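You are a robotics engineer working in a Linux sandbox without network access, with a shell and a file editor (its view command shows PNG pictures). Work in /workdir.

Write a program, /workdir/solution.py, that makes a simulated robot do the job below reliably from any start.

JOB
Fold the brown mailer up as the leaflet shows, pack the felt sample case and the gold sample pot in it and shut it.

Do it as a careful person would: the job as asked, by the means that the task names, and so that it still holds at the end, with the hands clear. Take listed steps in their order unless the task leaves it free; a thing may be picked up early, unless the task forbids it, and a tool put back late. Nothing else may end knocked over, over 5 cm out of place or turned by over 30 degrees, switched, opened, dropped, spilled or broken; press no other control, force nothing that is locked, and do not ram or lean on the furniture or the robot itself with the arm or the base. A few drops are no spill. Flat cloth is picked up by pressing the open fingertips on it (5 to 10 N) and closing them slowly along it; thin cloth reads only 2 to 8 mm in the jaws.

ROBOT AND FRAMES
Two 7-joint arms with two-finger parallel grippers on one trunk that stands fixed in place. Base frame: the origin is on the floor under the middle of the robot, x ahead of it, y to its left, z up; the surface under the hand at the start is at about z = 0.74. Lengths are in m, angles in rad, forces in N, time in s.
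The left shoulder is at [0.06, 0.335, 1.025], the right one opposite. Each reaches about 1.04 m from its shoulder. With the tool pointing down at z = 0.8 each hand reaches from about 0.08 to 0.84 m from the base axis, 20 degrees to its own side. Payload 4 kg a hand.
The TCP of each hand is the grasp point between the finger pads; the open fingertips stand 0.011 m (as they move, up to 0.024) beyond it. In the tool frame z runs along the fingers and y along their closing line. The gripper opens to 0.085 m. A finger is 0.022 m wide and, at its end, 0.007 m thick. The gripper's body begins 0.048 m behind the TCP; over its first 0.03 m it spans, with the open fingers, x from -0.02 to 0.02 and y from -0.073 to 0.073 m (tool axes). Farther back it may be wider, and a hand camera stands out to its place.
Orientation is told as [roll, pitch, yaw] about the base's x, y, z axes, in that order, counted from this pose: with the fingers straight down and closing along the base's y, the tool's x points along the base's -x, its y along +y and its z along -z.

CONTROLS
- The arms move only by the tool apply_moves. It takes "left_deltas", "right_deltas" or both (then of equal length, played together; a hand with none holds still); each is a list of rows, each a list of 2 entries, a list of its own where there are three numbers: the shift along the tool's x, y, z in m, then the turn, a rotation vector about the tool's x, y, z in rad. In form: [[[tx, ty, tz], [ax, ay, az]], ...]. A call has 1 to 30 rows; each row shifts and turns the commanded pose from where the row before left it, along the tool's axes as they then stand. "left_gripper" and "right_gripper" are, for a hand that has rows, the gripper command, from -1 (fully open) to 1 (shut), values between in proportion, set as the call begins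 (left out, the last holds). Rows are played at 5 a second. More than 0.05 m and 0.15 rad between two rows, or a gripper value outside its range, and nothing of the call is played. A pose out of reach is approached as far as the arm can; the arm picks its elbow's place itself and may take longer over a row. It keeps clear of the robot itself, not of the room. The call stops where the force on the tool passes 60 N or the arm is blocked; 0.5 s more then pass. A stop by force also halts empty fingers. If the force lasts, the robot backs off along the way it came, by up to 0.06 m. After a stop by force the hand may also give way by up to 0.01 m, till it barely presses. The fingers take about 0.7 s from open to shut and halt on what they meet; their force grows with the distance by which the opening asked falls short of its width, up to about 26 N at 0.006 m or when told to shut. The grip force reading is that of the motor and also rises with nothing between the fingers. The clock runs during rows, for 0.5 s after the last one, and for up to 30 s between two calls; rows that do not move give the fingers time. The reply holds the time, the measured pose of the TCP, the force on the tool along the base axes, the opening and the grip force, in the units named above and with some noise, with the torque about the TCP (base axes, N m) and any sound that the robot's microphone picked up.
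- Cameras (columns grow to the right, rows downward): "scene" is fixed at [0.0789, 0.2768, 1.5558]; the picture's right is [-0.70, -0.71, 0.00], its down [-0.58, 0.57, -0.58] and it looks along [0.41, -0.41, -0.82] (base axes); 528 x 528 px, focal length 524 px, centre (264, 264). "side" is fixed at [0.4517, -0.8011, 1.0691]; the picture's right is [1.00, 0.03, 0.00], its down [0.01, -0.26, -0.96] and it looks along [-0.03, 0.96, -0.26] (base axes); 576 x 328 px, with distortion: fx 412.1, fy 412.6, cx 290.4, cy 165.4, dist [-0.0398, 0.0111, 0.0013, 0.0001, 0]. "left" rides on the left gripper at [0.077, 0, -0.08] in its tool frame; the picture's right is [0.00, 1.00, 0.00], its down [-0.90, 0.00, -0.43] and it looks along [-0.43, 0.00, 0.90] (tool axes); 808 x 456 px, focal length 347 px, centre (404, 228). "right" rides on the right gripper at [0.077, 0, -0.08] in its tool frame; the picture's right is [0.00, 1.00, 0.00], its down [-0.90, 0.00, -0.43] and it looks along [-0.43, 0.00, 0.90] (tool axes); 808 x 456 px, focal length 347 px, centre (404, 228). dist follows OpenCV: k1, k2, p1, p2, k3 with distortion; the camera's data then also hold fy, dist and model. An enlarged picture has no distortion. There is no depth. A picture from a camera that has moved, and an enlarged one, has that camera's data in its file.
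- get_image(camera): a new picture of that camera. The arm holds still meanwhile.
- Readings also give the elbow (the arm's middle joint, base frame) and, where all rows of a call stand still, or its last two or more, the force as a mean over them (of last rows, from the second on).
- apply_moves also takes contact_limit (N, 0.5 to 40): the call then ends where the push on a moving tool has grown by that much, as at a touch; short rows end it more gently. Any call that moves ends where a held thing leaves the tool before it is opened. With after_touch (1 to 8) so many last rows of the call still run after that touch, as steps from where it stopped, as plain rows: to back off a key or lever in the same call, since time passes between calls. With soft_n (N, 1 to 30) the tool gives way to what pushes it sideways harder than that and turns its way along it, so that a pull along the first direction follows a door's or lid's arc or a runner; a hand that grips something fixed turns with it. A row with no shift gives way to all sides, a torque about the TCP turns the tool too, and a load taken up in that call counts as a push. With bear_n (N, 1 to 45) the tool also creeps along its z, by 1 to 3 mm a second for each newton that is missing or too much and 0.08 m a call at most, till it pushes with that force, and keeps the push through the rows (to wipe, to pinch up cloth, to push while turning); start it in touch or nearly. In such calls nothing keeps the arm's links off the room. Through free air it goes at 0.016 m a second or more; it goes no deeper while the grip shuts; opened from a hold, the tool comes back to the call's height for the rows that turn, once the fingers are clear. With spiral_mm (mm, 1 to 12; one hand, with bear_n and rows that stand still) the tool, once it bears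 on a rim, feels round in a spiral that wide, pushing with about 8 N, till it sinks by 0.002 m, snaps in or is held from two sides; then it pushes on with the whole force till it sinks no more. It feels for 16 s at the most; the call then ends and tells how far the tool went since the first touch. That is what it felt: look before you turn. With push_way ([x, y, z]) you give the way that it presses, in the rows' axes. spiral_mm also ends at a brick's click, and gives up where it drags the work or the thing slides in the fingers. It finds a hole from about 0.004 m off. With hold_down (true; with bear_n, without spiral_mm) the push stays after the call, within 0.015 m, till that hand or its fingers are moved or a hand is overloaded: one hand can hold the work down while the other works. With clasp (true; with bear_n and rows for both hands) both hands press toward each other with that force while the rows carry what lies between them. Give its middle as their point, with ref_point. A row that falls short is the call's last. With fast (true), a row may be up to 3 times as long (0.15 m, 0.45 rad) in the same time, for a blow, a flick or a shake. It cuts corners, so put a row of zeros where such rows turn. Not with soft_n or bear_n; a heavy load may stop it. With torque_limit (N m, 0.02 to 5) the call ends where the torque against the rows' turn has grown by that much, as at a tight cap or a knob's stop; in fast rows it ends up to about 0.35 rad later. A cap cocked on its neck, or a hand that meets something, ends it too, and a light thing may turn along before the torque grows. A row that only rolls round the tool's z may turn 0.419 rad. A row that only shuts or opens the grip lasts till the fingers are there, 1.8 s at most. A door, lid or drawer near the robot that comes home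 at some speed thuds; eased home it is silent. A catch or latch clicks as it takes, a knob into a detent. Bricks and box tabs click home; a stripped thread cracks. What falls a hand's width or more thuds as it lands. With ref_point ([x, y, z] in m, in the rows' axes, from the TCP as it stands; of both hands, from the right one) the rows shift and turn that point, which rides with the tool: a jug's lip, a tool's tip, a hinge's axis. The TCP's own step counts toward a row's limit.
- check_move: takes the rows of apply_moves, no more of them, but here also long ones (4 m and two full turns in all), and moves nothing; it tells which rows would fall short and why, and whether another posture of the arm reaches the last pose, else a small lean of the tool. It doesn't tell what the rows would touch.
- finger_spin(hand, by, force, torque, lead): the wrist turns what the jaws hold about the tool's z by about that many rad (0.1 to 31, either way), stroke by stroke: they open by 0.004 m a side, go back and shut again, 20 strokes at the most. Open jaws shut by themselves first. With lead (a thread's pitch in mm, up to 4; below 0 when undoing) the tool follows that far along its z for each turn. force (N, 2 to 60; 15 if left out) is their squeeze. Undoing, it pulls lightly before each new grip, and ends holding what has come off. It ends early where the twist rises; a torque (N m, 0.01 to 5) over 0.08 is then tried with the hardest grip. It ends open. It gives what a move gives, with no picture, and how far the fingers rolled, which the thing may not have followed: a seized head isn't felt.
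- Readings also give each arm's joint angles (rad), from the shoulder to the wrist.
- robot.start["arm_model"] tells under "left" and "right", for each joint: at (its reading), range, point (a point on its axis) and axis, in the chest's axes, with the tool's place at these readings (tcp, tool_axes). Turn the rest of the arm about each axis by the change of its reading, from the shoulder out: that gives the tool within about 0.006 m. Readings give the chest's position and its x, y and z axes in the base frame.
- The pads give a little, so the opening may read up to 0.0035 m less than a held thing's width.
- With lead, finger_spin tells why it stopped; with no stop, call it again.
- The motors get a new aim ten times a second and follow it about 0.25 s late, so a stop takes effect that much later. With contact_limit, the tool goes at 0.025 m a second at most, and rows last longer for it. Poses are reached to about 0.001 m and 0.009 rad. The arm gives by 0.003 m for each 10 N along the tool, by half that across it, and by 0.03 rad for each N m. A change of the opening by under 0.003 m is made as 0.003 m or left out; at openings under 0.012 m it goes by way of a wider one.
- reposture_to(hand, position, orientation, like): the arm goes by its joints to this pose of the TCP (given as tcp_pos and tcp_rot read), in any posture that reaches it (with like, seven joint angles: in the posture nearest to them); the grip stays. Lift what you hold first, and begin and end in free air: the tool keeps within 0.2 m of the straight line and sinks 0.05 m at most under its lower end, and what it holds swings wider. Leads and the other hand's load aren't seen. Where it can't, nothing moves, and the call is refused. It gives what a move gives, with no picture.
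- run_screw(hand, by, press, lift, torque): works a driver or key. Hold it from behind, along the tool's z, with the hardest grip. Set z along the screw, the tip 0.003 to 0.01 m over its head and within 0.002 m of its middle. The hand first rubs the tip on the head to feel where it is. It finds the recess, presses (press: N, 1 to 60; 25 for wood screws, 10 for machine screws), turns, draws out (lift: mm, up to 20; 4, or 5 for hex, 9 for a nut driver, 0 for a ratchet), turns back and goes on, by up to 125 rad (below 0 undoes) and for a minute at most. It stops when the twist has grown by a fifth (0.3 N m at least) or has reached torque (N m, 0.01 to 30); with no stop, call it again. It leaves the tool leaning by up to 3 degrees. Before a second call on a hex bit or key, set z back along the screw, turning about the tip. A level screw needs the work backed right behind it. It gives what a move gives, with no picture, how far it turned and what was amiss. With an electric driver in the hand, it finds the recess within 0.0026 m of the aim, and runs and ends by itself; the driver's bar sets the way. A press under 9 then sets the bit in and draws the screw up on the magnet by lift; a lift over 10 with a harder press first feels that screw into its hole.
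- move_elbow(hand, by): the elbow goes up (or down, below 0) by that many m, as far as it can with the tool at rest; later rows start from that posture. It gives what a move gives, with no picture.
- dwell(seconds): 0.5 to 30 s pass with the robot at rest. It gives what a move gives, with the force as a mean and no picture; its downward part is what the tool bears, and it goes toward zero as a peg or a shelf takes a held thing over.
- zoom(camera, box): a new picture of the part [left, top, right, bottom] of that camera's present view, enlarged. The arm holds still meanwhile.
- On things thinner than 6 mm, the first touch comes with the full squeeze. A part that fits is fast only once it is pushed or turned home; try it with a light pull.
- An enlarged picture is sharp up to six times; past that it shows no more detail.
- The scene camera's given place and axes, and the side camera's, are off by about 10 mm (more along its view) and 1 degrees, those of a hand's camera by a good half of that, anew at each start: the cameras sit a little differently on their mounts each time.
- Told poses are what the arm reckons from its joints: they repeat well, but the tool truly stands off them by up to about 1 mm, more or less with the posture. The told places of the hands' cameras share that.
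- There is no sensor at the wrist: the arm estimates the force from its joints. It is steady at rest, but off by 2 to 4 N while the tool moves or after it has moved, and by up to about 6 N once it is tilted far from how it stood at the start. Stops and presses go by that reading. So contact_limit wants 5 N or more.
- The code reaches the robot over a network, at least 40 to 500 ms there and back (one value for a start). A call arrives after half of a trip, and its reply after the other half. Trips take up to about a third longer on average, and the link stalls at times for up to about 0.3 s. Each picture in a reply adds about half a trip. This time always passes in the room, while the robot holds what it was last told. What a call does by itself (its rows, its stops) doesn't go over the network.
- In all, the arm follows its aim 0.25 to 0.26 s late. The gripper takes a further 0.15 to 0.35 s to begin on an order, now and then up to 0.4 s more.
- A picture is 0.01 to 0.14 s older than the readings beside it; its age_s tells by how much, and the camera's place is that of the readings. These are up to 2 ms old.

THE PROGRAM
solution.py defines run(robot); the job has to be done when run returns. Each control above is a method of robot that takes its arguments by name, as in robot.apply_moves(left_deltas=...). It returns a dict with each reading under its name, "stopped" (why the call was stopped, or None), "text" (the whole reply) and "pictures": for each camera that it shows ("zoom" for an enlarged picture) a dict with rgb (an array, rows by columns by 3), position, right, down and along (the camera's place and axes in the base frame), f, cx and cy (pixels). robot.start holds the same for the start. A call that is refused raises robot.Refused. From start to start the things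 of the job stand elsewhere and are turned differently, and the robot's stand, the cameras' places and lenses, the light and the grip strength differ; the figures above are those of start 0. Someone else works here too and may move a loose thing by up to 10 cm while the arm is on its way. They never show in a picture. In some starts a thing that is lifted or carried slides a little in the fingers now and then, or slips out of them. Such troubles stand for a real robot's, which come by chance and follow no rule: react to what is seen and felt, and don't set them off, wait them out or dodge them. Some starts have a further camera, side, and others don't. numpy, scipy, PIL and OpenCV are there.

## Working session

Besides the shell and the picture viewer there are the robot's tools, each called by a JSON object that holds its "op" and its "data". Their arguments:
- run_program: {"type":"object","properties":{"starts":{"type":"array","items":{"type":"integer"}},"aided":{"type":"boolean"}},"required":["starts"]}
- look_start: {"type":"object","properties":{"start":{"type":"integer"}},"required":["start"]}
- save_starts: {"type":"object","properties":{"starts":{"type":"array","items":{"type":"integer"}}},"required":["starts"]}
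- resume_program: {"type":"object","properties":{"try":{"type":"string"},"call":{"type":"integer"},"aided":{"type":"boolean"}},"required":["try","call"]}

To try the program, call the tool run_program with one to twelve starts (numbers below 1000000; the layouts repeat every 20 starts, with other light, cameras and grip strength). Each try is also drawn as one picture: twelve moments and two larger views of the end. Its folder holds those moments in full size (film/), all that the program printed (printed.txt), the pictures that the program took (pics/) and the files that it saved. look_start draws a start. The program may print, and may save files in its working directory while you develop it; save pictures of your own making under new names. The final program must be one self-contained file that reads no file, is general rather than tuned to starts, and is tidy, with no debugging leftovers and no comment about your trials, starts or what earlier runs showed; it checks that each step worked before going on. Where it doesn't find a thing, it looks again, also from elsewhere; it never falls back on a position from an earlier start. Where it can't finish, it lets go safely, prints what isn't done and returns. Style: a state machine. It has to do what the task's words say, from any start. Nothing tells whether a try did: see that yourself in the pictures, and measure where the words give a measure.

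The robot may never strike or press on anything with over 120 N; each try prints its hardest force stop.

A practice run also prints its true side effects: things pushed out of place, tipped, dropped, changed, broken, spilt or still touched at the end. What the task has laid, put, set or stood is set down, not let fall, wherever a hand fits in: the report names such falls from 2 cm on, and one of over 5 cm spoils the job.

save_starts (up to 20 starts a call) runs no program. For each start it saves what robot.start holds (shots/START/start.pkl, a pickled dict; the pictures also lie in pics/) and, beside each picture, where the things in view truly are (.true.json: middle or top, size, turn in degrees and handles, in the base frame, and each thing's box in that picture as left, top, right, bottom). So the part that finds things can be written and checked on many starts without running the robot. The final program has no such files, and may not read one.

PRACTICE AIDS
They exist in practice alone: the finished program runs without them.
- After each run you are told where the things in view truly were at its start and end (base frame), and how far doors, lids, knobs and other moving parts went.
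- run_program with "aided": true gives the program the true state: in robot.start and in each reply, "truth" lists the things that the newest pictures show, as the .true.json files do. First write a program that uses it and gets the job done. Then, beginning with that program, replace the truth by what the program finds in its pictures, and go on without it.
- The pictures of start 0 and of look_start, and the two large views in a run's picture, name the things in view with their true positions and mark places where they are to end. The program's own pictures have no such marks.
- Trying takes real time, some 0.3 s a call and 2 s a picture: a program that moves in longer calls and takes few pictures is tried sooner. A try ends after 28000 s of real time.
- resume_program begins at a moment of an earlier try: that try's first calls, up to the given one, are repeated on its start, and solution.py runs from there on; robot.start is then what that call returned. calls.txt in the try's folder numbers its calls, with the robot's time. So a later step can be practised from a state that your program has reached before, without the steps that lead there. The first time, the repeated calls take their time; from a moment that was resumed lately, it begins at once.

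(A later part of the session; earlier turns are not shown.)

```bash
cd /workdir; cat dev/build.py; cat dev/motion.py
```

```text
"""build.py [dev k=v ...] | final"""
import sys,re,base64,zlib
src=''.join(open(f'/workdir/dev/{f}.py').read() for f in('motion','fold','sight','job'))
if sys.argv[1]=='dev':
    o=dict(HELP='False',LAST='99',NOTES='()',SNAPS='(4,7,8,10,12,15,16)',FIRST='None',PATCH='""',RESUME='None'); o.update(a.split('=',1) for a in sys.argv[2:])
    if o['RESUME']!='None':
        import pickle; b=open(o['RESUME'],'rb').read(); print('resume at call',pickle.loads(b)[0]); o['RESUME']=repr(base64.b64encode(zlib.compress(b)))
    src+=open('/workdir/dev/rj.py').read()+''.join(f'{k}={v}\n' for k,v in o.items())
else:
    src=re.sub(r'\n *self\.(folder\.)?note\(.*\)','',src).replace('    def note(self, tag):\n        pass\n\n','')
open('/workdir/solution.py','w').write(src); compile(src,'s','exec'); print(src.count('\n'),'lines')
"""Folds a roll-end mailer from its flat blank, packs the felt sample case and the gold sample pot in it and shuts it.

The hands' cameras find the mailer by fitting a folded model of it to their pictures. Card springs back, so each crease
is bent well past its angle. The job is the state machine `Job` at the end. Lengths are in mm, angles in degrees.
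"""
import re
from functools import cached_property, partial

import cv2
import numpy as np
from scipy.optimize import least_squares
from scipy.spatial.distance import cdist
from scipy.spatial.transform import Rotation

# ---------------------------------------------------------------- moving

FINGERS_DOWN = np.diag([-1.0, 1.0, -1.0])
TABLE, OPEN = 740.0, 85.0
STIFFNESS = 2.1                                           # of a pressing arm, N for each mm
ROLL = 18.0                                               # the turn of a row that only rolls the hand
ELBOW_IN = [1.1, 0.3, 0.7, 2.2, -0.3, 0.6]               # the left arm's joints with its elbow away from the room's wall
ELBOW_OUT, ELBOW_STOP = 355, 408                          # the y from which that elbow is raised, and at which it stops
SLANT, ELBOW_UP = 23, 290                                 # a hand that leans out this far draws it along: it is raised sooner
LAST_JOINT = 2.44                                         # with the hand's camera toward the robot


class Trouble(Exception):
    """A step did not go as it should."""


def sin(a):
    return np.sin(np.radians(a))


def cos(a):
    return np.cos(np.radians(a))


def turn(vector_deg):
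    return Rotation.from_rotvec(np.array(vector_deg, float), degrees=True).as_matrix()


def leaning(lean):
    """The rotation that tips an upright hand's wrist toward +x and +y by these angles."""
    return turn([-lean[1], lean[0], 0])


def tip_length(width):
    """How far the fingertips stand beyond the TCP at this opening."""
    return np.sqrt(57.5 ** 2 - (37 - (85.4 - width) / 2) ** 2) - 33


def tool_axes(pose):
    """A pose is x, y, z (mm), the bearing of the hand's camera and the hand's lean (degrees)."""
    return leaning(pose[4:6]) @ turn([0, 0, pose[3] + 180]) @ FINGERS_DOWN


def spin_and_lean(axes):
    """Splits a rotation into a turn about the vertical and a lean (degrees)."""
    up = axes[:, 2]
    lean = up[:2] * np.degrees(np.arctan2(np.hypot(*up[:2]), up[2])) / max(np.hypot(*up[:2]), 1e-9)
    level = leaning(lean).T @ axes
    return np.degrees(np.arctan2(level[1, 0], level[0, 0])), lean


class Frame:
    """A level frame on the table: origin (mm, base frame) and heading of its x axis."""

    def __init__(self, x, y, z, yaw):
        self.origin, self.yaw, self.pose = np.array([x, y, z], float), yaw, np.array([x, y, yaw], float)
        self.axes = turn([0, 0, yaw])

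    def world(self, points):
        return self.origin + np.asarray(points, float) @ self.axes.T

    def local(self, points):
        return (np.asarray(points, float) - self.origin) @ self.axes


def table_frame(pose):
    return Frame(pose[0], pose[1], TABLE, pose[2])


def square_frame(x, y):
    """A frame whose x axis points to the robot's right and whose y axis points away from it."""
    return Frame(x, y, TABLE, -90)


class Hand:
    """One gripper. Its moves are written for the right hand; the left one mirrors them."""

    def __init__(self, name):
        self.name, self.side = name, 1 if name == "right" else -1
        self.aim = np.array([0, 0, 0, -180.0, 0, 0])
        self.pose, self.force, self.joints = self.aim.copy(), np.zeros(3), np.zeros(7)
        self.width = self.opening = OPEN

    def named(self, angles):
        """These angles, under the names of the creases on this hand's side."""
        return {f"{self.name} {name}": angle for name, angle in angles.items()}

    def read(self, reply):
        spin, lean = spin_and_lean(Rotation.from_euler("xyz", reply[self.name + "_tcp_rot"]).as_matrix())
        spin += 360 * round((self.aim[3] - spin + 180) / 360) - 180
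        self.pose = np.array([*np.array(reply[self.name + "_tcp_pos"]) * 1000, spin, *lean])
        self.force = np.array(reply[self.name + "_ft_force"])
        self.opening = reply[self.name + "_gripper_width"] * 1000
        self.joints = np.array(reply[self.name + "_joint angles"])

    def last_joint(self):
        """About where the last joint stands at the commanded spin, in the wrist's usual posture."""
        return LAST_JOINT + self.side * np.radians(self.aim[3] + 180)

    def flipped(self):
        return abs(self.joints[4]) > 1.6

    def place(self, frame, at, spin, lean=(0, 0), ref=(0, 0, 0), width=None):
        """The pose that puts the point `ref` (from between the fingertips, hand upright) at `at`."""
        flip = np.array([self.side, 1, 1])
        lean = np.array(lean) * flip[:2]
        spin = spin if self.side > 0 else -180 - spin
        reach = np.array(ref) * flip - [0, 0, tip_length(self.width if width is None else width)]
        tcp = frame.world(np.array(at) * flip - leaning(lean) @ reach)
        return np.array([*tcp, spin + frame.yaw, *(frame.axes[:2, :2] @ lean)])

    def shifted(self, x=0, y=0, z=0):
        return self.aim + [x, y, z, 0, 0, 0]

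    def spin_in(self, frame):
        spin = self.aim[3] - frame.yaw
        return spin if self.side > 0 else -180 - spin

    def tip_in(self, frame):
        return frame.local(self.aim[:3] + tip_length(self.width) * tool_axes(self.aim)[:, 2]) * [self.side, 1, 1]

    def pads(self):
        """The corners of the two finger pads, with a margin."""
        half, tip = self.opening / 2, tip_length(min(self.opening, OPEN))
        corners = np.array([(x, half + y, tip + z) for x in (-13, 13) for y in (-2.5, 10) for z in (3, -42)])
        return [self.pose[:3] + corners * (1, k, 1) @ tool_axes(self.pose).T for k in (1, -1)]

    def pinches(self):
        return self.width == 0 and self.opening > 1.3

    def drawn_back(self, by):
        return self.shifted(*(-by * tool_axes(self.aim)[:, 2]))


class Arms:
    """Plays paths of poses as rows and keeps track of what was commanded."""

    def __init__(self, robot):
        self.robot, self.clicks = robot, 0
        self.left, self.right = Hand("left"), Hand("right")
        self.hands = self.left, self.right
        self.take(robot.start if "left_tcp_pos" in robot.start else robot.dwell(seconds=0.5))
        for hand in self.hands:
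            hand.aim, hand.width = hand.pose, min(hand.opening, OPEN)
            hand.aim[3] += 360 * hand.side * round((hand.joints[6] - hand.last_joint()) / (2 * np.pi))

    def other(self, hand):
        return self.left if hand is self.right else self.right

    def take(self, reply):
        self.reply, self.elbow = reply, reply["left_elbow"][1] * 1000
        self.clicks += sum(line.count("click") for line in reply["text"].splitlines() if line.startswith("heard"))
        for hand in self.hands:
            hand.read(reply)

    @staticmethod
    def steps(start, poses, step, swing):
        path = []
        for pose in poses:
            change = pose - start
            angle = Rotation.from_matrix(tool_axes(start).T @ tool_axes(pose)).magnitude()
            angle = max(np.degrees(angle), abs(change[3]) + 0.3 * np.hypot(*change[4:]))
            only_rolls = not change[[0, 1, 2, 4, 5]].any()
            n = int(max(np.linalg.norm(change[:3]) / step, angle / (ROLL if only_rolls else swing))) + 1
            path += [start + change * (i + 1) / n for i in range(n)]
            start = pose
        return path

    def move(self, paths, widths=None, step=45.0, swing=7.5, **options):
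        """paths: hand -> pose or poses; widths: hand -> opening, set as the move begins.
        Tells whether it went all the way. The left elbow is watched: with a straight wrist it swings out fast."""
        widths = dict(widths or {})
        paths = {**{hand: hand.aim for hand in widths}, **paths}
        if not paths:
            return True
        paths = {h: self.steps(h.aim, np.reshape(p, (-1, 6)), step, swing) for h, p in paths.items()}
        count = max(len(path) for path in paths.values())
        for hand, width in widths.items():
            count = max(count, 1 + int(abs(width - hand.width) / 25))
        for path in paths.values():
            path += [path[-1]] * (count - len(path))
        elbow, watched = self.elbow, self.left in paths and not options
        done = min(count, self.safe_rows(paths[self.left]) if watched else 30)
        stop, text = self.play({hand: path[:done] for hand, path in paths.items()}, widths, options)
        short = [hand for hand in paths if f"{hand.name} hand out of reach" in text]
        for hand in self.hands if stop else short:
            miss, hand.aim = abs(hand.pose - hand.aim), hand.pose.copy()
            if not stop and miss.max() > 4:
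                raise Trouble(f"the {hand.name} hand does not reach")
        if stop and "left the tool" in stop:
            done = int(re.search(r"stopped in row (\d+)", text).group(1)) - 1
        elif stop and "contact_limit" in options and "passed its limit" not in stop and "blocked" not in stop:
            return False
        elif stop:
            raise Trouble(stop)
        if watched and self.elbow > max(ELBOW_UP if self.left.aim[5] > SLANT else ELBOW_OUT, elbow + 2):
            self.raise_elbow()
            if self.elbow > max(ELBOW_STOP, elbow + 2):
                raise Trouble("the left elbow gets too far out")
        return done == count or self.move({h: path[done:] for h, path in paths.items()}, None, step + 0.01, swing + 0.01, **options)

    def safe_rows(self, path):
        """How many rows the left hand may go before its elbow is looked at again."""
        rate = np.interp(abs(self.left.joints[5]), (0.6, 1.1), (22, 12))
        upright = next((k for k, pose in enumerate(path) if pose[5] > SLANT), 30)
        return int(np.clip((ELBOW_STOP - self.elbow) / rate, 2, min(upright + 4, 30)))

    def play(self, paths, widths, options):
        """One call. Gives why it was stopped, if it was, and its reply."""
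        call = dict(options)
        for hand, path in paths.items():
            call[hand.name + "_deltas"] = [
                [(tool_axes(a).T @ (b - a)[:3] / 1000).tolist(), Rotation.from_matrix(tool_axes(a).T @ tool_axes(b)).as_rotvec().tolist()]
                for a, b in zip([hand.aim] + path, path)]
        for hand, width in widths.items():
            call[hand.name + "_gripper"] = float(np.clip(1 - 2 * width / OPEN, -1, 1))
        reply = self.robot.apply_moves(**call)
        for hand, path in paths.items():
            hand.aim, hand.width = path[-1], widths.get(hand, hand.width)
        self.take(reply)
        return reply["stopped"], reply["text"]

    def touch(self, hand, depth=20.0, limit=6.0):
        """Lowers the hand till it touches; tells whether it did."""
        return not self.move({hand: hand.shifted(z=-depth)}, step=3.0, contact_limit=limit)

    def bear(self, hand, force):
        """Presses straight down with this force, and keeps it up. The arm gives more across the tool than along it."""
        way = tool_axes(hand.aim).T @ [0, 0, -1] * [2, 2, 1]
        self.move({hand: [hand.aim] * 3}, bear_n=force, hold_down=True, push_way=(way / np.linalg.norm(way)).tolist())

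    def press_to(self, hand, goal, limit=47.0):
        """Makes up for the arm's give till the hand is at the goal or pushes with the limit."""
        for _ in range(5):
            miss = (goal - hand.pose)[:3]
            room = (limit - np.linalg.norm(hand.force)) / STIFFNESS
            size = np.linalg.norm(miss)
            if size < 1.2 or room < 1.5:
                break
            self.move({hand: hand.shifted(*(miss * min(1.4, room / size)))}, step=4)
        return np.linalg.norm((goal - hand.pose)[:3])

    def ease_off(self, hand, by=35.0):
        """Takes a pressing hand up into free air, where its readings tell its commanded pose again."""
        self.travel({hand: hand.shifted(z=by)}, step=15)

    def travel(self, paths, widths=None, **options):
        """A move that ends in free air, where the readings tell the commanded pose again."""
        goals = {hand: np.reshape(poses, (-1, 6))[-1] for hand, poses in paths.items()}
        self.move(paths, widths, **options)
        for _ in range(2):
            missed = {hand: goal for hand, goal in goals.items() if np.linalg.norm((hand.pose - goal)[:3]) > 1.8}
            if not missed:
                return True
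            for hand in missed:
                hand.aim = hand.pose.copy()
            self.move(missed)
        return all(np.linalg.norm((hand.pose - goal)[:3]) < 4 for hand, goal in goals.items())

    def reposture(self, hand):
        """Turns a flipped wrist back and, where the spin allows it, swings the left elbow inward."""
        tuck = hand is self.left and hand.last_joint() < 1.2
        like = [*(ELBOW_IN if tuck else [*hand.joints[:4], 0, 0.5]), np.clip(hand.last_joint(), -2.8, 2.8)]
        self.take(self.robot.reposture_to(hand=hand.name, position=self.reply[hand.name + "_tcp_pos"],
                                          orientation=self.reply[hand.name + "_tcp_rot"], like=[float(q) for q in like]))
        hand.aim = hand.pose.copy()

    def raise_elbow(self):
        """Raises the left elbow as far as it goes, which keeps it off that wall where it can't swing in."""
        self.take(self.robot.move_elbow(hand="left", by=0.15))
```

```bash
cd /workdir; cat dev/fold.py
```

```text
# ---------------------------------------------------------------- folding
# The mailer's frame: x along the front wall, y toward the lid, z up from the table (mm).

CARD = 2.8
HALF_X, HALF_Y, WALL, LID = 93.2, 56.5, 59.2, 109.3
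FRONT, INWARD, BACK, OUTWARD = -90, -180, -270, -360      # where a hand's camera stands
AT_FRONT = (115, -75, 160), FRONT, (0, 0)                 # stations: fingertips, spin and lean of a waiting hand
AT_BACK = (175, -55, 150), BACK, (14, -18)
BESIDE = (195, 0, 150), OUTWARD, (14, 0)
ABOVE = (190, 0, 250), OUTWARD, (15, 0)
CLEAR = (160, -55, 120), BACK, (5, -15)
UNFLIP_AT, UNFLIP_LEAN = (215, -60, 150), (8, -22)        # where a wrist is nearly straight and has room to swing
SIDE_X, SIDE_WIDTH = 89.8, 9.6                            # the middle and the thickness of a finished side wall
CREASE_AT = 48, 52, 50                                    # how far from its crease a wall is pushed over
PUSHES = 9.5, 12, 14.5                                    # how far a pad is pushed into a flap's edge
TUCK_IN = 101                                             # from the lid's hinge to the finger that steers the tuck flap
OVERSHOOT = np.array([0.25, 0.25, 0.5])                   # how much farther than the blank the fingertips slide and turn


class Flap:
    """A panel that lies flat beyond a crease: a point of the crease, the way out, its length."""

    def __init__(self, crease, outward, length=0.0):
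        self.crease, self.outward, self.length = np.array(crease, float), np.array(outward, float), length

    def point(self, angle, radius, below=CARD / 2):
        """A point of its underside when it is raised by this angle."""
        out = radius * cos(angle) + below * sin(angle)
        return np.array([*(self.crease + out * self.outward), CARD / 2 + radius * sin(angle) - below * cos(angle)])


class Folder:
    """The moves that fold the mailer."""

    def __init__(self, arms):
        self.arms = arms
        self.frame, self.holder, self.held, self.clamper = None, None, None, None

    def note(self, tag):
        pass

    def at(self, hand, *where, **more):
        return hand.place(self.frame, *where, **more)

    def park(self, stations, frame=None):
        """Takes hands to stations at their sides of the mailer, from where their cameras see it."""
        def pose(hand, station, spin=None):
            return hand.place(frame, station[0], spin or station[1], station[2], width=0)
        frame, opened = frame or self.frame, [hand for hand, at in stations.items() if at[1] == OUTWARD]
        for hand in stations:
            self.release(hand)
            self.unflip(hand)
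        stations = {hand: at for hand, at in stations.items() if abs(hand.aim - pose(hand, at)).max() > 12}
        for hand, station in stations.items():
            spin = hand.spin_in(frame)
            if (station is AT_FRONT) != (spin > -135):
                self.arms.travel({hand: pose(hand, AT_FRONT, spin)})
                if self.unflip(hand):
                    self.arms.travel({hand: pose(hand, AT_FRONT, spin)})
            if station is not AT_FRONT and spin > -135:
                self.arms.travel({hand: [pose(hand, AT_FRONT, BACK), pose(hand, AT_BACK)]})
                if hand is self.arms.left:
                    self.arms.reposture(hand)
        self.arms.travel({hand: pose(hand, station) for hand, station in stations.items()})
        for hand, station in stations.items():
            if self.unflip(hand):
                self.arms.travel({hand: pose(hand, station)})
        self.arms.move({}, {hand: OPEN for hand in opened if hand.width < OPEN})

    def unflip(self, hand):
        """A wrist that has been straight may come back flipped, and can't roll then. Turns it back; tells if it had to."""
        if not hand.flipped():
            return False
        frame = square_frame(max(self.frame.origin[0], 450), self.frame.origin[1])
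        pose = hand.place(frame, UNFLIP_AT, hand.spin_in(frame), UNFLIP_LEAN, width=0)
        self.arms.travel({hand: [pose + [0, 0, max(0, hand.aim[2] - pose[2]), 0, 0, 0], pose]})
        self.arms.reposture(hand)
        return True

    def hold(self, hand, spot, spin, lean, width, force=32):
        """Presses the blank on the table with the fingertips. If it has slid under them, they are set anew."""
        place = self.frame.world((hand.side * spot[0], spot[1], 0))
        if self.holder is hand and np.linalg.norm(place - self.held[0]) < 4:
            return
        self.release(hand)
        above = self.at(hand, (spot[0], spot[1] + 1.2 * min(lean[1], 0), 95), spin, lean, width=width)
        self.arms.travel({hand: [above, self.at(hand, (*spot, 16), spin, lean, width=width)]}, {hand: width})
        if not self.arms.touch(hand, 25) or hand.pose[2] > self.at(hand, (*spot, 9), spin, lean)[2] + width / 2 * sin(abs(lean[1])):
            raise Trouble("the holding hand does not find the blank")
        self.holder, self.held = hand, (place, above)
        self.arms.bear(hand, force)

    def hold_base(self, hand, spot=(25, -10), lean=(12, -3)):
        self.hold(hand, spot, FRONT, lean, 0)

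    def release(self, hand):
        """Takes a hand off the mailer, if it holds it."""
        if self.holder is hand:
            self.holder = None
            self.arms.ease_off(hand, 45)
            self.arms.travel({hand: self.held[1]})
        if self.clamper is hand:
            self.clamper = None
            self.unclamp(hand)

    def slide(self, goal, pairs):
        """Both hands press a fingertip on the blank and take it toward the goal. It lags, so they overshoot."""
        def pose(hand, frame, z):
            x, y, _ = frame.world((*spots[hand], 0))
            return hand.place(square_frame(x, y), (0, 0, z), OUTWARD, (6, np.interp(x, (230, 330), (16, 0))), width=0)
        start, hands = self.frame.pose, self.arms.hands
        way = (goal.pose - start) * (1 + OVERSHOOT) * min(1, 45 / max(abs(goal.yaw - start[2]), 1))
        frames = [table_frame(start + way * [min(1, 2 * t), min(1, 2 * t), t]) for t in np.linspace(0, 1, 7)[1:]]
        ends = max((pair[::k] for pair in pairs for k in (1, -1)), key=lambda pair: np.subtract(*pair) @ frames[2].axes[1, :2])
        spots, heights = dict(zip(hands, ends)), {}
        self.arms.travel({h: [pose(h, self.frame, z) for z in (110, 14)] for h in hands}, {h: 0 for h in hands})
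        for hand in hands:
            if not self.arms.touch(hand):
                raise Trouble("a fingertip does not find the blank")
            heights[hand] = hand.pose[2] - pose(hand, self.frame, 0)[2]
        self.arms.move({h: pose(h, self.frame, heights[h] - 5) for h in hands}, step=5)
        self.arms.move({h: [pose(h, frame, heights[h] - 5) for frame in frames] for h in hands}, step=14)
        self.arms.move({h: h.shifted(z=12) for h in hands})
        self.arms.travel({h: h.shifted(z=120) for h in hands}, {h: 60 for h in hands})
        self.frame = table_frame(start + way / (1 + OVERSHOOT))

    def lift(self, hand, flap, spin, push):
        """Presses a finger pad against the flap's edge and swings the edge off the table."""
        def pose(a, radius):
            return self.at(hand, flap.point(a, radius), spin, 4 * flap.outward, (*(OPEN / 2 * flap.outward), 0), width=OPEN)
        start = pose(0, flap.length + 7)
        self.arms.travel({hand: [start + [0, 0, z, 0, 0, 0] for z in (75, 12)]}, {hand: OPEN})
        if self.arms.touch(hand):
            level = hand.aim[2] - 0.5 - start[2]
        else:
            level = self.feel_level(hand, start, pose(0, 10)) - 1
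        if level > 6:
            raise Trouble("the fingers meet something above the table")
        level = np.array([0, 0, level, 0, 0, 0])
        arc = [pose(a, flap.length - push * min(1, 0.5 + a / 16)) + level for a in (0, 2, 5, 8, 14, *np.linspace(22, 68, 6))]
        self.arms.move({hand: [start + level] + arc}, step=7)
        self.note("lifted")
        self.arms.move({hand: [pose(a, flap.length + 8) for a in (60, 45)]}, step=20)

    def feel_level(self, hand, off_table, on_card):
        """Where a flap overhangs the table's edge, the table's level is felt on the card instead."""
        up = np.array([0, 0, 1, 0, 0, 0])
        self.arms.travel({hand: [off_table + 45 * up, on_card + 45 * up, on_card + 12 * up]})
        if not self.arms.touch(hand):
            raise Trouble("the fingers do not find the card")
        level = hand.aim[2] - on_card[2] - CARD
        self.arms.travel({hand: [on_card + 45 * up, off_table + 45 * up, off_table + 10 * up]})
        return level

    def crease(self, hand, pose, start):
        """Pushes a wall nearly flat on the base, so that it springs back to upright."""
        self.arms.move({hand: [pose(a) for a in (*range(start, 151, 15), 163)]}, step=12)
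        self.arms.press_to(hand, pose(163))
        self.note("creased")
        self.arms.move({hand: [pose(a) for a in (140, 115, 90, 70)]}, step=20)

    def loosen_front(self, hand, push):
        self.lift(hand, Flap((28, -HALF_Y), (0, -1), 58.6), OUTWARD, push)
        self.arms.move({hand: hand.shifted(z=45)})

    def take_flap(self, hand, flap, spin, grip, push):
        """Sets a flap ajar, brings one finger under it, sets it upright and pinches it. Tells whether it holds it."""
        def pose(out, z):
            return self.at(hand, (*(flap.crease + out * flap.outward), z), spin, 12 * flap.outward, (*(30 * flap.outward), 0), width=60)
        self.lift(hand, flap, spin, push)
        self.arms.move({hand: [pose(flap.length + 9, 45), pose(flap.length + 4, 6)]}, {hand: 60})
        self.arms.move({hand: [pose(flap.length - 13, 14), pose(flap.length - 24, 20)]}, step=8)
        self.arms.move({hand: [grip] * 2}, {hand: 0}, step=5)
        self.note("pinched")
        if hand.pinches() and np.linalg.norm(hand.force) < 17:
            return True
        self.arms.move({hand: [hand.aim] * 2 + [hand.shifted(z=70)]}, {hand: 40})
        return False

    def swing_lid(self, hand, holder, push):
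        """Swings the lid and the back wall over by the tuck flap, far enough to get behind them. Tells whether it did."""
        def grip(back, tip, pull=0):
            root = Flap((20, HALF_Y), (0, 1)).point(back, WALL + LID + pull, 0)
            return self.at(hand, root + [0, 22 * cos(back + tip), 22 * sin(back + tip)], OUTWARD,
                           (0, 90 - back - tip), width=CARD)
        self.arms.travel({hand: self.at(hand, (120, 210, 120), OUTWARD)})
        taken = self.take_flap(hand, Flap((20, HALF_Y + WALL + LID), (0, 1), 52.5), OUTWARD, grip(0, 78), push)
        if taken:
            self.hold_side(holder)
            self.arms.move({hand: [grip(b, 78 - 0.8 * b, min(b / 15, 3)) for b in range(10, 131, 10)]}, step=25)
            self.note("swung")
            self.arms.move({hand: [grip(b, 0.6 * (85 - b), 0) for b in (115, 100, 80, 64)]}, step=25)
            self.arms.move({}, {hand: 40})
        self.arms.travel({hand: [hand.drawn_back(60), self.at(hand, (200, 130, 230), OUTWARD, (10, 0))]})
        return taken

    def hold_side(self, hand):
        self.hold(hand, (185, 0), OUTWARD, (14, 0), 50)

    def back_wall(self, hand, top, radius):
        """Gets behind the leaning lid, whose top edge is at this y and z, and creases the back wall."""
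        def pose(at, lean):
            return self.at(hand, at, BACK, (0, lean), (0, -11, 0), width=0)
        flap = Flap((-10, HALF_Y), (0, 1))
        self.arms.move({hand: [pose((60, top[0] + 30, 260), 5), pose((0, top[0] + 31, max(top[1] - 128, 40)), 15),
                               pose((-10, 135, 36), 30)]}, {hand: 0})
        self.note("behind")
        self.crease(hand, lambda a: pose(flap.point(a, radius), np.interp(a, (90, 150), (28, 10))), 60)
        self.arms.travel({hand: [pose((0, 130, 60), 25), pose((215, 125, 120), 10), self.at(hand, (225, 0, 150), BACK, width=0)]})

    def front_wall(self, hand, radius):
        def pose(at):
            return self.at(hand, at, OUTWARD, (10, -6), (0, 6.7, 0), width=0)
        flap = Flap((32, -HALF_Y), (0, -1), 58.6)
        self.arms.travel({hand: [pose((60, -132, 95)), pose((32, -128, 8))]}, {hand: 0})
        self.note("behind")
        self.arms.move({hand: pose((32, -108, 8))}, step=12)
        self.crease(hand, lambda a: pose(flap.point(a, radius)), 30)
        self.arms.travel({hand: pose((32, -100, 95))})

    def sweep_ear(self, hand, way, spin, low, angles, outward, backward):
        """Sweeps an ear inward, pushing low and sliding upward, so that its wall does not tip over."""
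        self.arms.move({hand: [
            self.at(hand, (90 + 38 * cos(a), way * (HALF_Y - 38 * sin(a)), low + np.interp(a, (0, 120), (0, 12))), spin,
                    (np.interp(a, angles, outward), np.interp(a, angles, backward)), width=0)
            for a in range(-75, 121, 15)]}, step=15)
        self.note("ear")

    def back_ear(self, hand):
        def pose(at, lean):
            return self.at(hand, at, OUTWARD, lean, width=0)
        self.arms.travel({hand: [pose((150, -70, 95), (15, 0)), pose((165, 10, 50), (30, 0)), pose((152, 112, 16), (30, 14)),
                                 pose((98, 116, 11), (12, 24))]}, {hand: 0})
        self.sweep_ear(hand, 1, OUTWARD, 11, (-75, -40, -15, 10, 45, 90), (10, 16, 27, 32, 34, 36), (24, 24, 16, 4, -10, -22))
        self.arms.move({hand: [pose((100, 10, 23), (36, -22)), pose((160, -20, 70), (10, -10))]})

    def front_ear(self, hand):
        def pose(at, lean):
            return self.at(hand, at, BACK, lean, width=0)
        self.arms.travel({hand: [pose((160, -60, 95), (8, -10)), pose((110, -118, 95), (6, -6)), pose((94, -114, 9), (6, -8))]}, {hand: 0})
        self.sweep_ear(hand, -1, BACK, 7, (-45, 0, 90), (6, 12, 22), (-8, -10, -16))
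        self.arms.move({hand: [pose((100, -12, 19), (20, -16)), pose((160, -20, 70), (8, -12))]})

    def flatten_side(self, hand):
        """Presses a half-raised side wall back on the table."""
        path = [self.at(hand, (x, -12, z), BACK, (10, -8), width=0) for x, z in ((130, 125), (135, 60), (148, 20), (150, 7))]
        self.arms.travel({hand: path + path[-2::-1]}, {hand: 0}, step=20)

    def raise_side(self, hand, push):
        """Pulls the outer wall up by the inner one, clamps the narrow top strip and breaks its crease. Tells whether it did."""
        outer, inner = Flap((HALF_X, -12), (1, 0)), Flap((159.1, -12), (1, 0), 57.2)

        def grip(angle, radius, up, lean=0, inward=0):
            at = outer.point(angle, radius, 0) + up * np.array([sin(lean), 0, cos(lean)]) - [inward, 0, 0]
            return self.at(hand, at, BACK, (lean, np.interp(angle, (0, 45), (-4, -10))), width=CARD)
        if not self.take_flap(hand, inner, BACK, grip(0, 66, 27), push):
            return False
        self.arms.move({hand: [grip(a, 66, 27 - a / 25, max(0, a - 60) * 0.6) for a in range(15, 91, 15)]}, step=15)
        self.arms.move({hand: grip(90, 66, 20, 18)}, step=2)
        self.note("raised")
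        if hand.opening > 10:
            self.arms.move({hand: [hand.aim] * 2 + [grip(45, 66, 50)]}, {hand: 50}, step=12)
            raise Trouble("the outer wall does not come up")
        self.arms.move({hand: hand.shifted(z=min(0, hand.force[2]) / STIFFNESS)}, step=3)
        self.note("eased")
        self.arms.move({hand: [hand.aim] * 2 + [grip(90, 66, 22, 18, 8)]}, {hand: 8}, step=4)
        self.arms.move({hand: [grip(90, 66, 9, 18, 6), grip(90, 59.1, 2.5, 6, 3.5)]}, step=6)
        self.arms.move({hand: [grip(90, 59.1, 2.5, 4)] * 4}, {hand: 0})
        self.note("regrip")
        self.arms.move({hand: [grip(a, 59.1, 2.5, -0.15 * (90 - a)) for a in range(78, 17, -12)]}, step=10)
        self.note("bent")
        self.arms.move({hand: [hand.aim] * 3}, {hand: 24})
        self.note("opened")
        self.arms.move({hand: [self.at(hand, (x, -12, z), BACK, (0, -10)) for x, z in ((134, 47), (121, 62), (103, 78))]}, step=12)
        self.note("pushed")
        self.arms.move({hand: [hand.shifted(z=60)]}, step=20)
        self.note("left")
        return True

    def roll_side(self, hand):
        """The inner finger rolls the inner wall over and down while the outer one backs the outer wall."""
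        self.arms.move({hand: self.at(hand, (210, -12, 130), BACK, (18, 0), width=48)}, {hand: 48})
        self.note("outside")
        for inner, outer in (((186, 62), (231, 44)), ((150, 72), (193, 52)), ((112, 82), (154, 60)), ((78, 73), (120, 49)),
                             ((58, 66), (99, 42)), ((57, 56), (96, 42)), ((60, 38), (95.5, 34)), ((62, 22), (95.5, 22)),
                             ((72, 25), (95.5, 25)), ((82, 29), (95.5, 29))):
            self.astride(hand, inner, outer)

    def astride(self, hand, inner, outer):
        """Puts one fingertip inside the side wall and one outside it, each at its (x, z)."""
        gap = np.subtract(outer, inner)
        width, (x, z) = np.hypot(*gap), np.add(inner, outer) / 2
        lean = np.degrees(np.arctan2(-gap[1], gap[0]))
        tilt = min(0, -24 + 0.45 * lean + 0.2 * max(x - 90, 0))
        self.arms.move({hand: self.at(hand, (x, -19, z), BACK, (lean, tilt), width=width)}, {hand: width}, step=10)

    def prop_walls(self, hand):
        """Pushes the front and back walls upright. While they lean out, their ears jam under the side wall's top."""
        def pose(way, y, z):
            return self.at(hand, (25, way * y, z), FRONT, (25, 0), (0, -11 * way, 0), width=0)
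        self.arms.travel({hand: [pose(-1, 10, 85), pose(-1, 78, 85), pose(-1, 76, 48)]})
        self.arms.move({hand: pose(-1, HALF_Y - 8, 48)}, step=8)
        self.note("propped")
        self.arms.travel({hand: [pose(-1, 68, 50), pose(-1, 68, 90), pose(-1, 20, 242), pose(1, 112, 242), pose(1, 112, 195)]})
        self.arms.move({hand: pose(1, HALF_Y - 8, 195)}, step=12)
        self.note("propped")
        self.arms.travel({hand: [pose(1, 85, 195), pose(1, 85, 242), pose(-1, 10, 242), pose(-1, 10, 90)]})

    def cage(self, hand, shut, z=29):
        """Shut, the fingers squeeze a side wall, with its tabs over their slots. Open, the inner finger stays where it is."""
        pose = self.at(hand, (SIDE_X + (0 if shut else 2.2), -19, z), BACK, (0, -24), width=SIDE_WIDTH if shut else 14)
        self.arms.move({hand: [pose] * 3}, {hand: 0 if shut else 14})
        self.note("shut" if shut else "open")

    def seat_tabs(self, hand, helper, first):
        """One hand keeps the inner wall upright while the other presses the wall's top. Tells whether the tabs clicked."""
        def pose(x, z):
            return self.at(helper, (-x, 28, z), FRONT, (np.interp(x, (-20, 70), (20, 50)), -14), (7, 0, -1), width=0)
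        self.arms.clicks = 0
        for _ in range(3):
            self.cage(hand, True)
            if not SIDE_WIDTH + 3 < hand.opening < 26:
                break
            self.cage(hand, True, 35)
            self.arms.move({}, {hand: 28})
        if hand.opening > SIDE_WIDTH + 3:
            self.unclamp(hand, 30 + hand.opening / 2)
            return False
        self.holder, strained = None, hand.pose
        self.arms.ease_off(helper, 45)
        x = 88.8 + 1.4 * hand.side * self.frame.axes[:, 0] @ (hand.pose - strained)[:3]      # the tray follows the squeezing hand
        if first:
            self.cage(hand, False)
            self.prop_walls(helper)
            self.cage(hand, True)
        self.arms.travel({helper: [pose(-20, 75), pose(25, 84), pose(65, 78)]})
        for _ in range(6):
            self.arms.travel({helper: pose(x, 73)})
            x += -2 if self.press_top(hand, helper) else 3.5
            if self.arms.clicks:
                break
        self.arms.travel({helper: [pose(65, 78), pose(25, 84), pose(-20, 100)]})
        if not self.arms.clicks:
            self.hold_base(helper)
        self.unclamp(hand)
        return self.arms.clicks > 0

    def press_top(self, hand, helper):
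        """The helper presses the squeezed wall's top, ever harder, and each time the squeeze is let go under it.
        Tells whether the helper stayed on the top; if not, it was too far inward."""
        def on_top():
            return helper.pose[2] > above - 22
        above = helper.aim[2]
        stayed = self.arms.touch(helper, 19)
        self.note("touch")
        for force in (20, 28, 35) if stayed else ():
            self.arms.bear(helper, force)
            self.note("press")
            self.cage(hand, False)
            if on_top():
                self.arms.bear(helper, 41 if self.arms.clicks else force + 3)
                self.note("press")
            stayed = on_top()
            if self.arms.clicks or not stayed:
                break
            self.arms.bear(helper, 8)
            self.cage(hand, True)
        self.arms.ease_off(helper, above + 3 - min(helper.pose[2], helper.aim[2]))
        self.cage(hand, True)
        return stayed

    def press_home(self, hand):
        """Presses the top of a side wall flat, once its tabs are in their slots."""
        def pose(z):
            return self.at(hand, (SIDE_X - 4, -8, z), BACK, (0, -24), width=0)
        self.arms.travel({hand: [pose(110), pose(78)]}, {hand: 0})
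        if self.arms.touch(hand, 18):
            self.arms.bear(hand, 38)
        self.note("home")
        self.arms.ease_off(hand, 30)
        self.arms.travel({hand: [pose(110), self.at(hand, *CLEAR, width=0)]})

    def clamp(self, hand):
        """Holds the tray by a side wall."""
        def pose(x, z):
            return self.at(hand, (x, -16 - 0.5 * (z - 24), z), BACK, (0, -26), width=SIDE_WIDTH)
        if self.clamper is hand:
            return
        self.arms.travel({hand: [pose(130, 100), pose(SIDE_X, 85)]}, {hand: 34}, step=25)
        free = self.arms.move({hand: pose(SIDE_X, 24)}, step=5, contact_limit=10)
        if free:
            self.arms.move({hand: [hand.aim] * 3}, {hand: 0})
        if not free or abs(hand.opening - SIDE_WIDTH) > 3.5:
            raise Trouble("the side wall is not between the fingers")
        self.clamper = hand

    def carry(self, hand, goal):
        """Takes the tray to another place."""
        self.clamp(hand)
        self.frame = goal
        self.arms.move({hand: self.at(hand, (SIDE_X, -16, 24), BACK, (0, -26), width=SIDE_WIDTH)}, step=12, swing=3)

    def unclamp(self, hand, width=30):
        self.arms.move({}, {hand: width})
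        self.arms.travel({hand: [hand.drawn_back(70), self.at(hand, *CLEAR, width=0)]})

    def fold_wing(self, hand):
        """Sweeps a wing flat against the upright lid, so that it springs back to square."""
        def pose(angle, radius=38, up=0, push=0):
            lean = np.interp(angle, (0, 60, 110, 150), (28, 36, 36, 26)), np.interp(angle, (0, 45, 90, 150), (12, 4, -12, -20))
            z = np.interp(angle, (45, 130), (100, 116)) + up
            return self.at(hand, (82.1 + radius * cos(angle), HALF_Y + 2 + push - radius * sin(angle), z), BACK, lean, width=0)
        self.arms.travel({hand: [pose(10, 125, 40), pose(-30, 100), pose(-50, 50)]}, {hand: 0})
        self.note("behind")
        self.arms.move({hand: [pose(a) for a in range(-45, 151, 15)] + [pose(165, 40, 0, 24)]}, step=14)
        self.note("flat")
        self.arms.move({hand: [pose(135, 42), pose(105, 46), pose(80, 62), pose(50, 130, 30)]}, step=20)
        self.note("wing")

    def fold_tuck(self, hand, tilt):
        """Pinches the tuck flap of a lid that tilts back so far, and bends it forward while the lid gives way."""
        def pose(back, lean, radius=16, width=CARD):
            at = (35, HALF_Y + 2 + LID * sin(back) - radius * sin(lean), 60.6 + LID * cos(back) + radius * cos(lean))
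            spin, aslant = spin_and_lean(leaning((0, -lean)) @ leaning((12, 0)))
            return self.at(hand, at, OUTWARD + spin, aslant, width=width)
        self.arms.travel({hand: [self.at(hand, *ABOVE, width=0), pose(tilt, 8, 85, 60), pose(tilt, 8, 16, 60)]}, {hand: 60})
        self.arms.move({hand: [pose(tilt + 2, 8)] * 4}, {hand: 0})
        if not hand.pinches():
            raise Trouble("the tuck flap is not between the fingers")
        self.arms.move({hand: [pose(34 * t, 8 + 56 * t) for t in np.linspace(0.2, 1, 5)]}, step=12)
        self.note("tuck")
        self.arms.move({hand: [pose(22, 46), pose(8, 36)]}, step=20)
        self.arms.move({}, {hand: 40})
        self.arms.travel({hand: [hand.drawn_back(30), pose(4, 15, 85, 40), self.at(hand, *ABOVE, width=0)]})

    def stop_pose(self, hand, at=(22, HALF_Y + CARD / 2, 48), lean=50):
        return self.at(hand, at, BACK, (lean, 12), (0, -11, 0), width=0)

    def back_stop(self, hand):
        """Sets the fingertips against the back wall, so that the tray can't slide away. Gives the way back."""
        way = [self.stop_pose(hand, *step) for step in (((165, 20, 110), 25), ((140, 85, 55), 36), ((35, 75, 48), 50))]
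        self.arms.travel({hand: way + [self.stop_pose(hand)]}, {hand: 0}, step=30)
        return way[::-1]

    def shut_lid(self, hand, stop):
        """The front finger folds the tuck flap in and draws it down; the rear one follows on the lid."""
        def front(angle, radius, lean=0):
            at = -20, HALF_Y - radius * cos(angle), 60.6 + radius * sin(angle)
            return self.at(hand, at, OUTWARD, (0, lean), (0, -25, 0), width=50)

        def rear(y, z, lean=-3, width=OPEN):
            return self.at(hand, (-20, y, z), OUTWARD, (0, lean), (0, width / 2, 0), width=width)
        self.arms.travel({hand: [front(94, 205), front(97, 160)]}, {hand: 50})
        self.arms.move({hand: [front(*way) for way in ((88, 134), (76, 124), (57, 124), (45, 122), (33, 112), (25, TUCK_IN))]}, step=8)
        self.note("closing")
        backward = np.r_[self.frame.axes[:, 1], 0, 0, 0]
        for _ in range(2):
            self.arms.press_to(hand, front(25, TUCK_IN) + backward * (backward @ (stop.pose - self.stop_pose(stop))), 14)
        self.note("bent")
        more = hand.aim - front(25, TUCK_IN)
        self.arms.move({hand: [front(angle, TUCK_IN + out, lean) + more for angle, out, lean in ((17, 0, -5), (9, 0, -9), (3, 3, -12))]}, step=6)
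        self.note("closing")
        self.arms.move({hand: [rear(4, 72, -5, 62)] * 2}, {hand: 62})
        self.note("closing")
        self.arms.move({hand: [rear(3, 68)] * 2}, {hand: OPEN})
        self.arms.move({hand: rear(2, 60)}, step=4)
        self.note("pressed")
        self.arms.move({hand: rear(2, 75)}, step=3)
        self.arms.travel({hand: rear(2, 150)})

    def stand_lid_up(self, hand, holder, edge):
        """One hand holds a side wall down; the other pushes the lid back by the tuck flap's edge, at this y and z."""
        def hold(x, z):
            return self.at(holder, (x, -40, z), BACK, (45, -8), (6.7, 0, 0), width=0)

        def push(angle, out=0):
            at = -25, HALF_Y - (radius + out) * sin(angle), 40 + radius * cos(angle)
            return self.at(hand, at, OUTWARD, (10, -10), (0, 6.7, 0), width=0)
        radius, start = np.hypot(*(edge - (HALF_Y, 60.6))), np.degrees(np.arctan2(HALF_Y - edge[0], edge[1] - 60.6))
        self.arms.travel({holder: [hold(150, 110), hold(91.5, 76)]}, {holder: 0}, step=25)
        if not self.arms.touch(holder):
            raise Trouble("the holding hand does not find the side wall")
        self.arms.bear(holder, 22)
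        self.note("held")
        before = push(start) - np.r_[25 * self.frame.axes[:, 1], 0, 0, 0]
        self.arms.travel({hand: [np.r_[before[:2], hand.aim[2], before[3:]], before]}, {hand: 0})
        self.note("before")
        self.arms.move({hand: [push(angle) for angle in np.linspace(start, -16, 9)]}, step=14)
        self.note("back")
        self.arms.travel({hand: [push(0), push(25), push(25) + [0, 0, 80, 0, 0, 0], self.at(hand, *ABOVE, width=0)]}, step=25)
        self.arms.ease_off(holder, 20)
        self.arms.travel({holder: hold(150, 110)})

    def press_lid(self, hand):
        """Presses the lid's front edge down. Tells whether it got home."""
        def pose(z):
            return self.at(hand, (0, -36, z), OUTWARD, width=0)
        self.arms.travel({hand: [pose(150), pose(88)]}, {hand: 0})
        self.arms.move({hand: pose(57)}, step=3, contact_limit=14)
        home = hand.pose[2] < pose(67)[2]
        self.note("home")
        self.arms.travel({hand: [pose(70), pose(150)]}, step=15)
        return home
```

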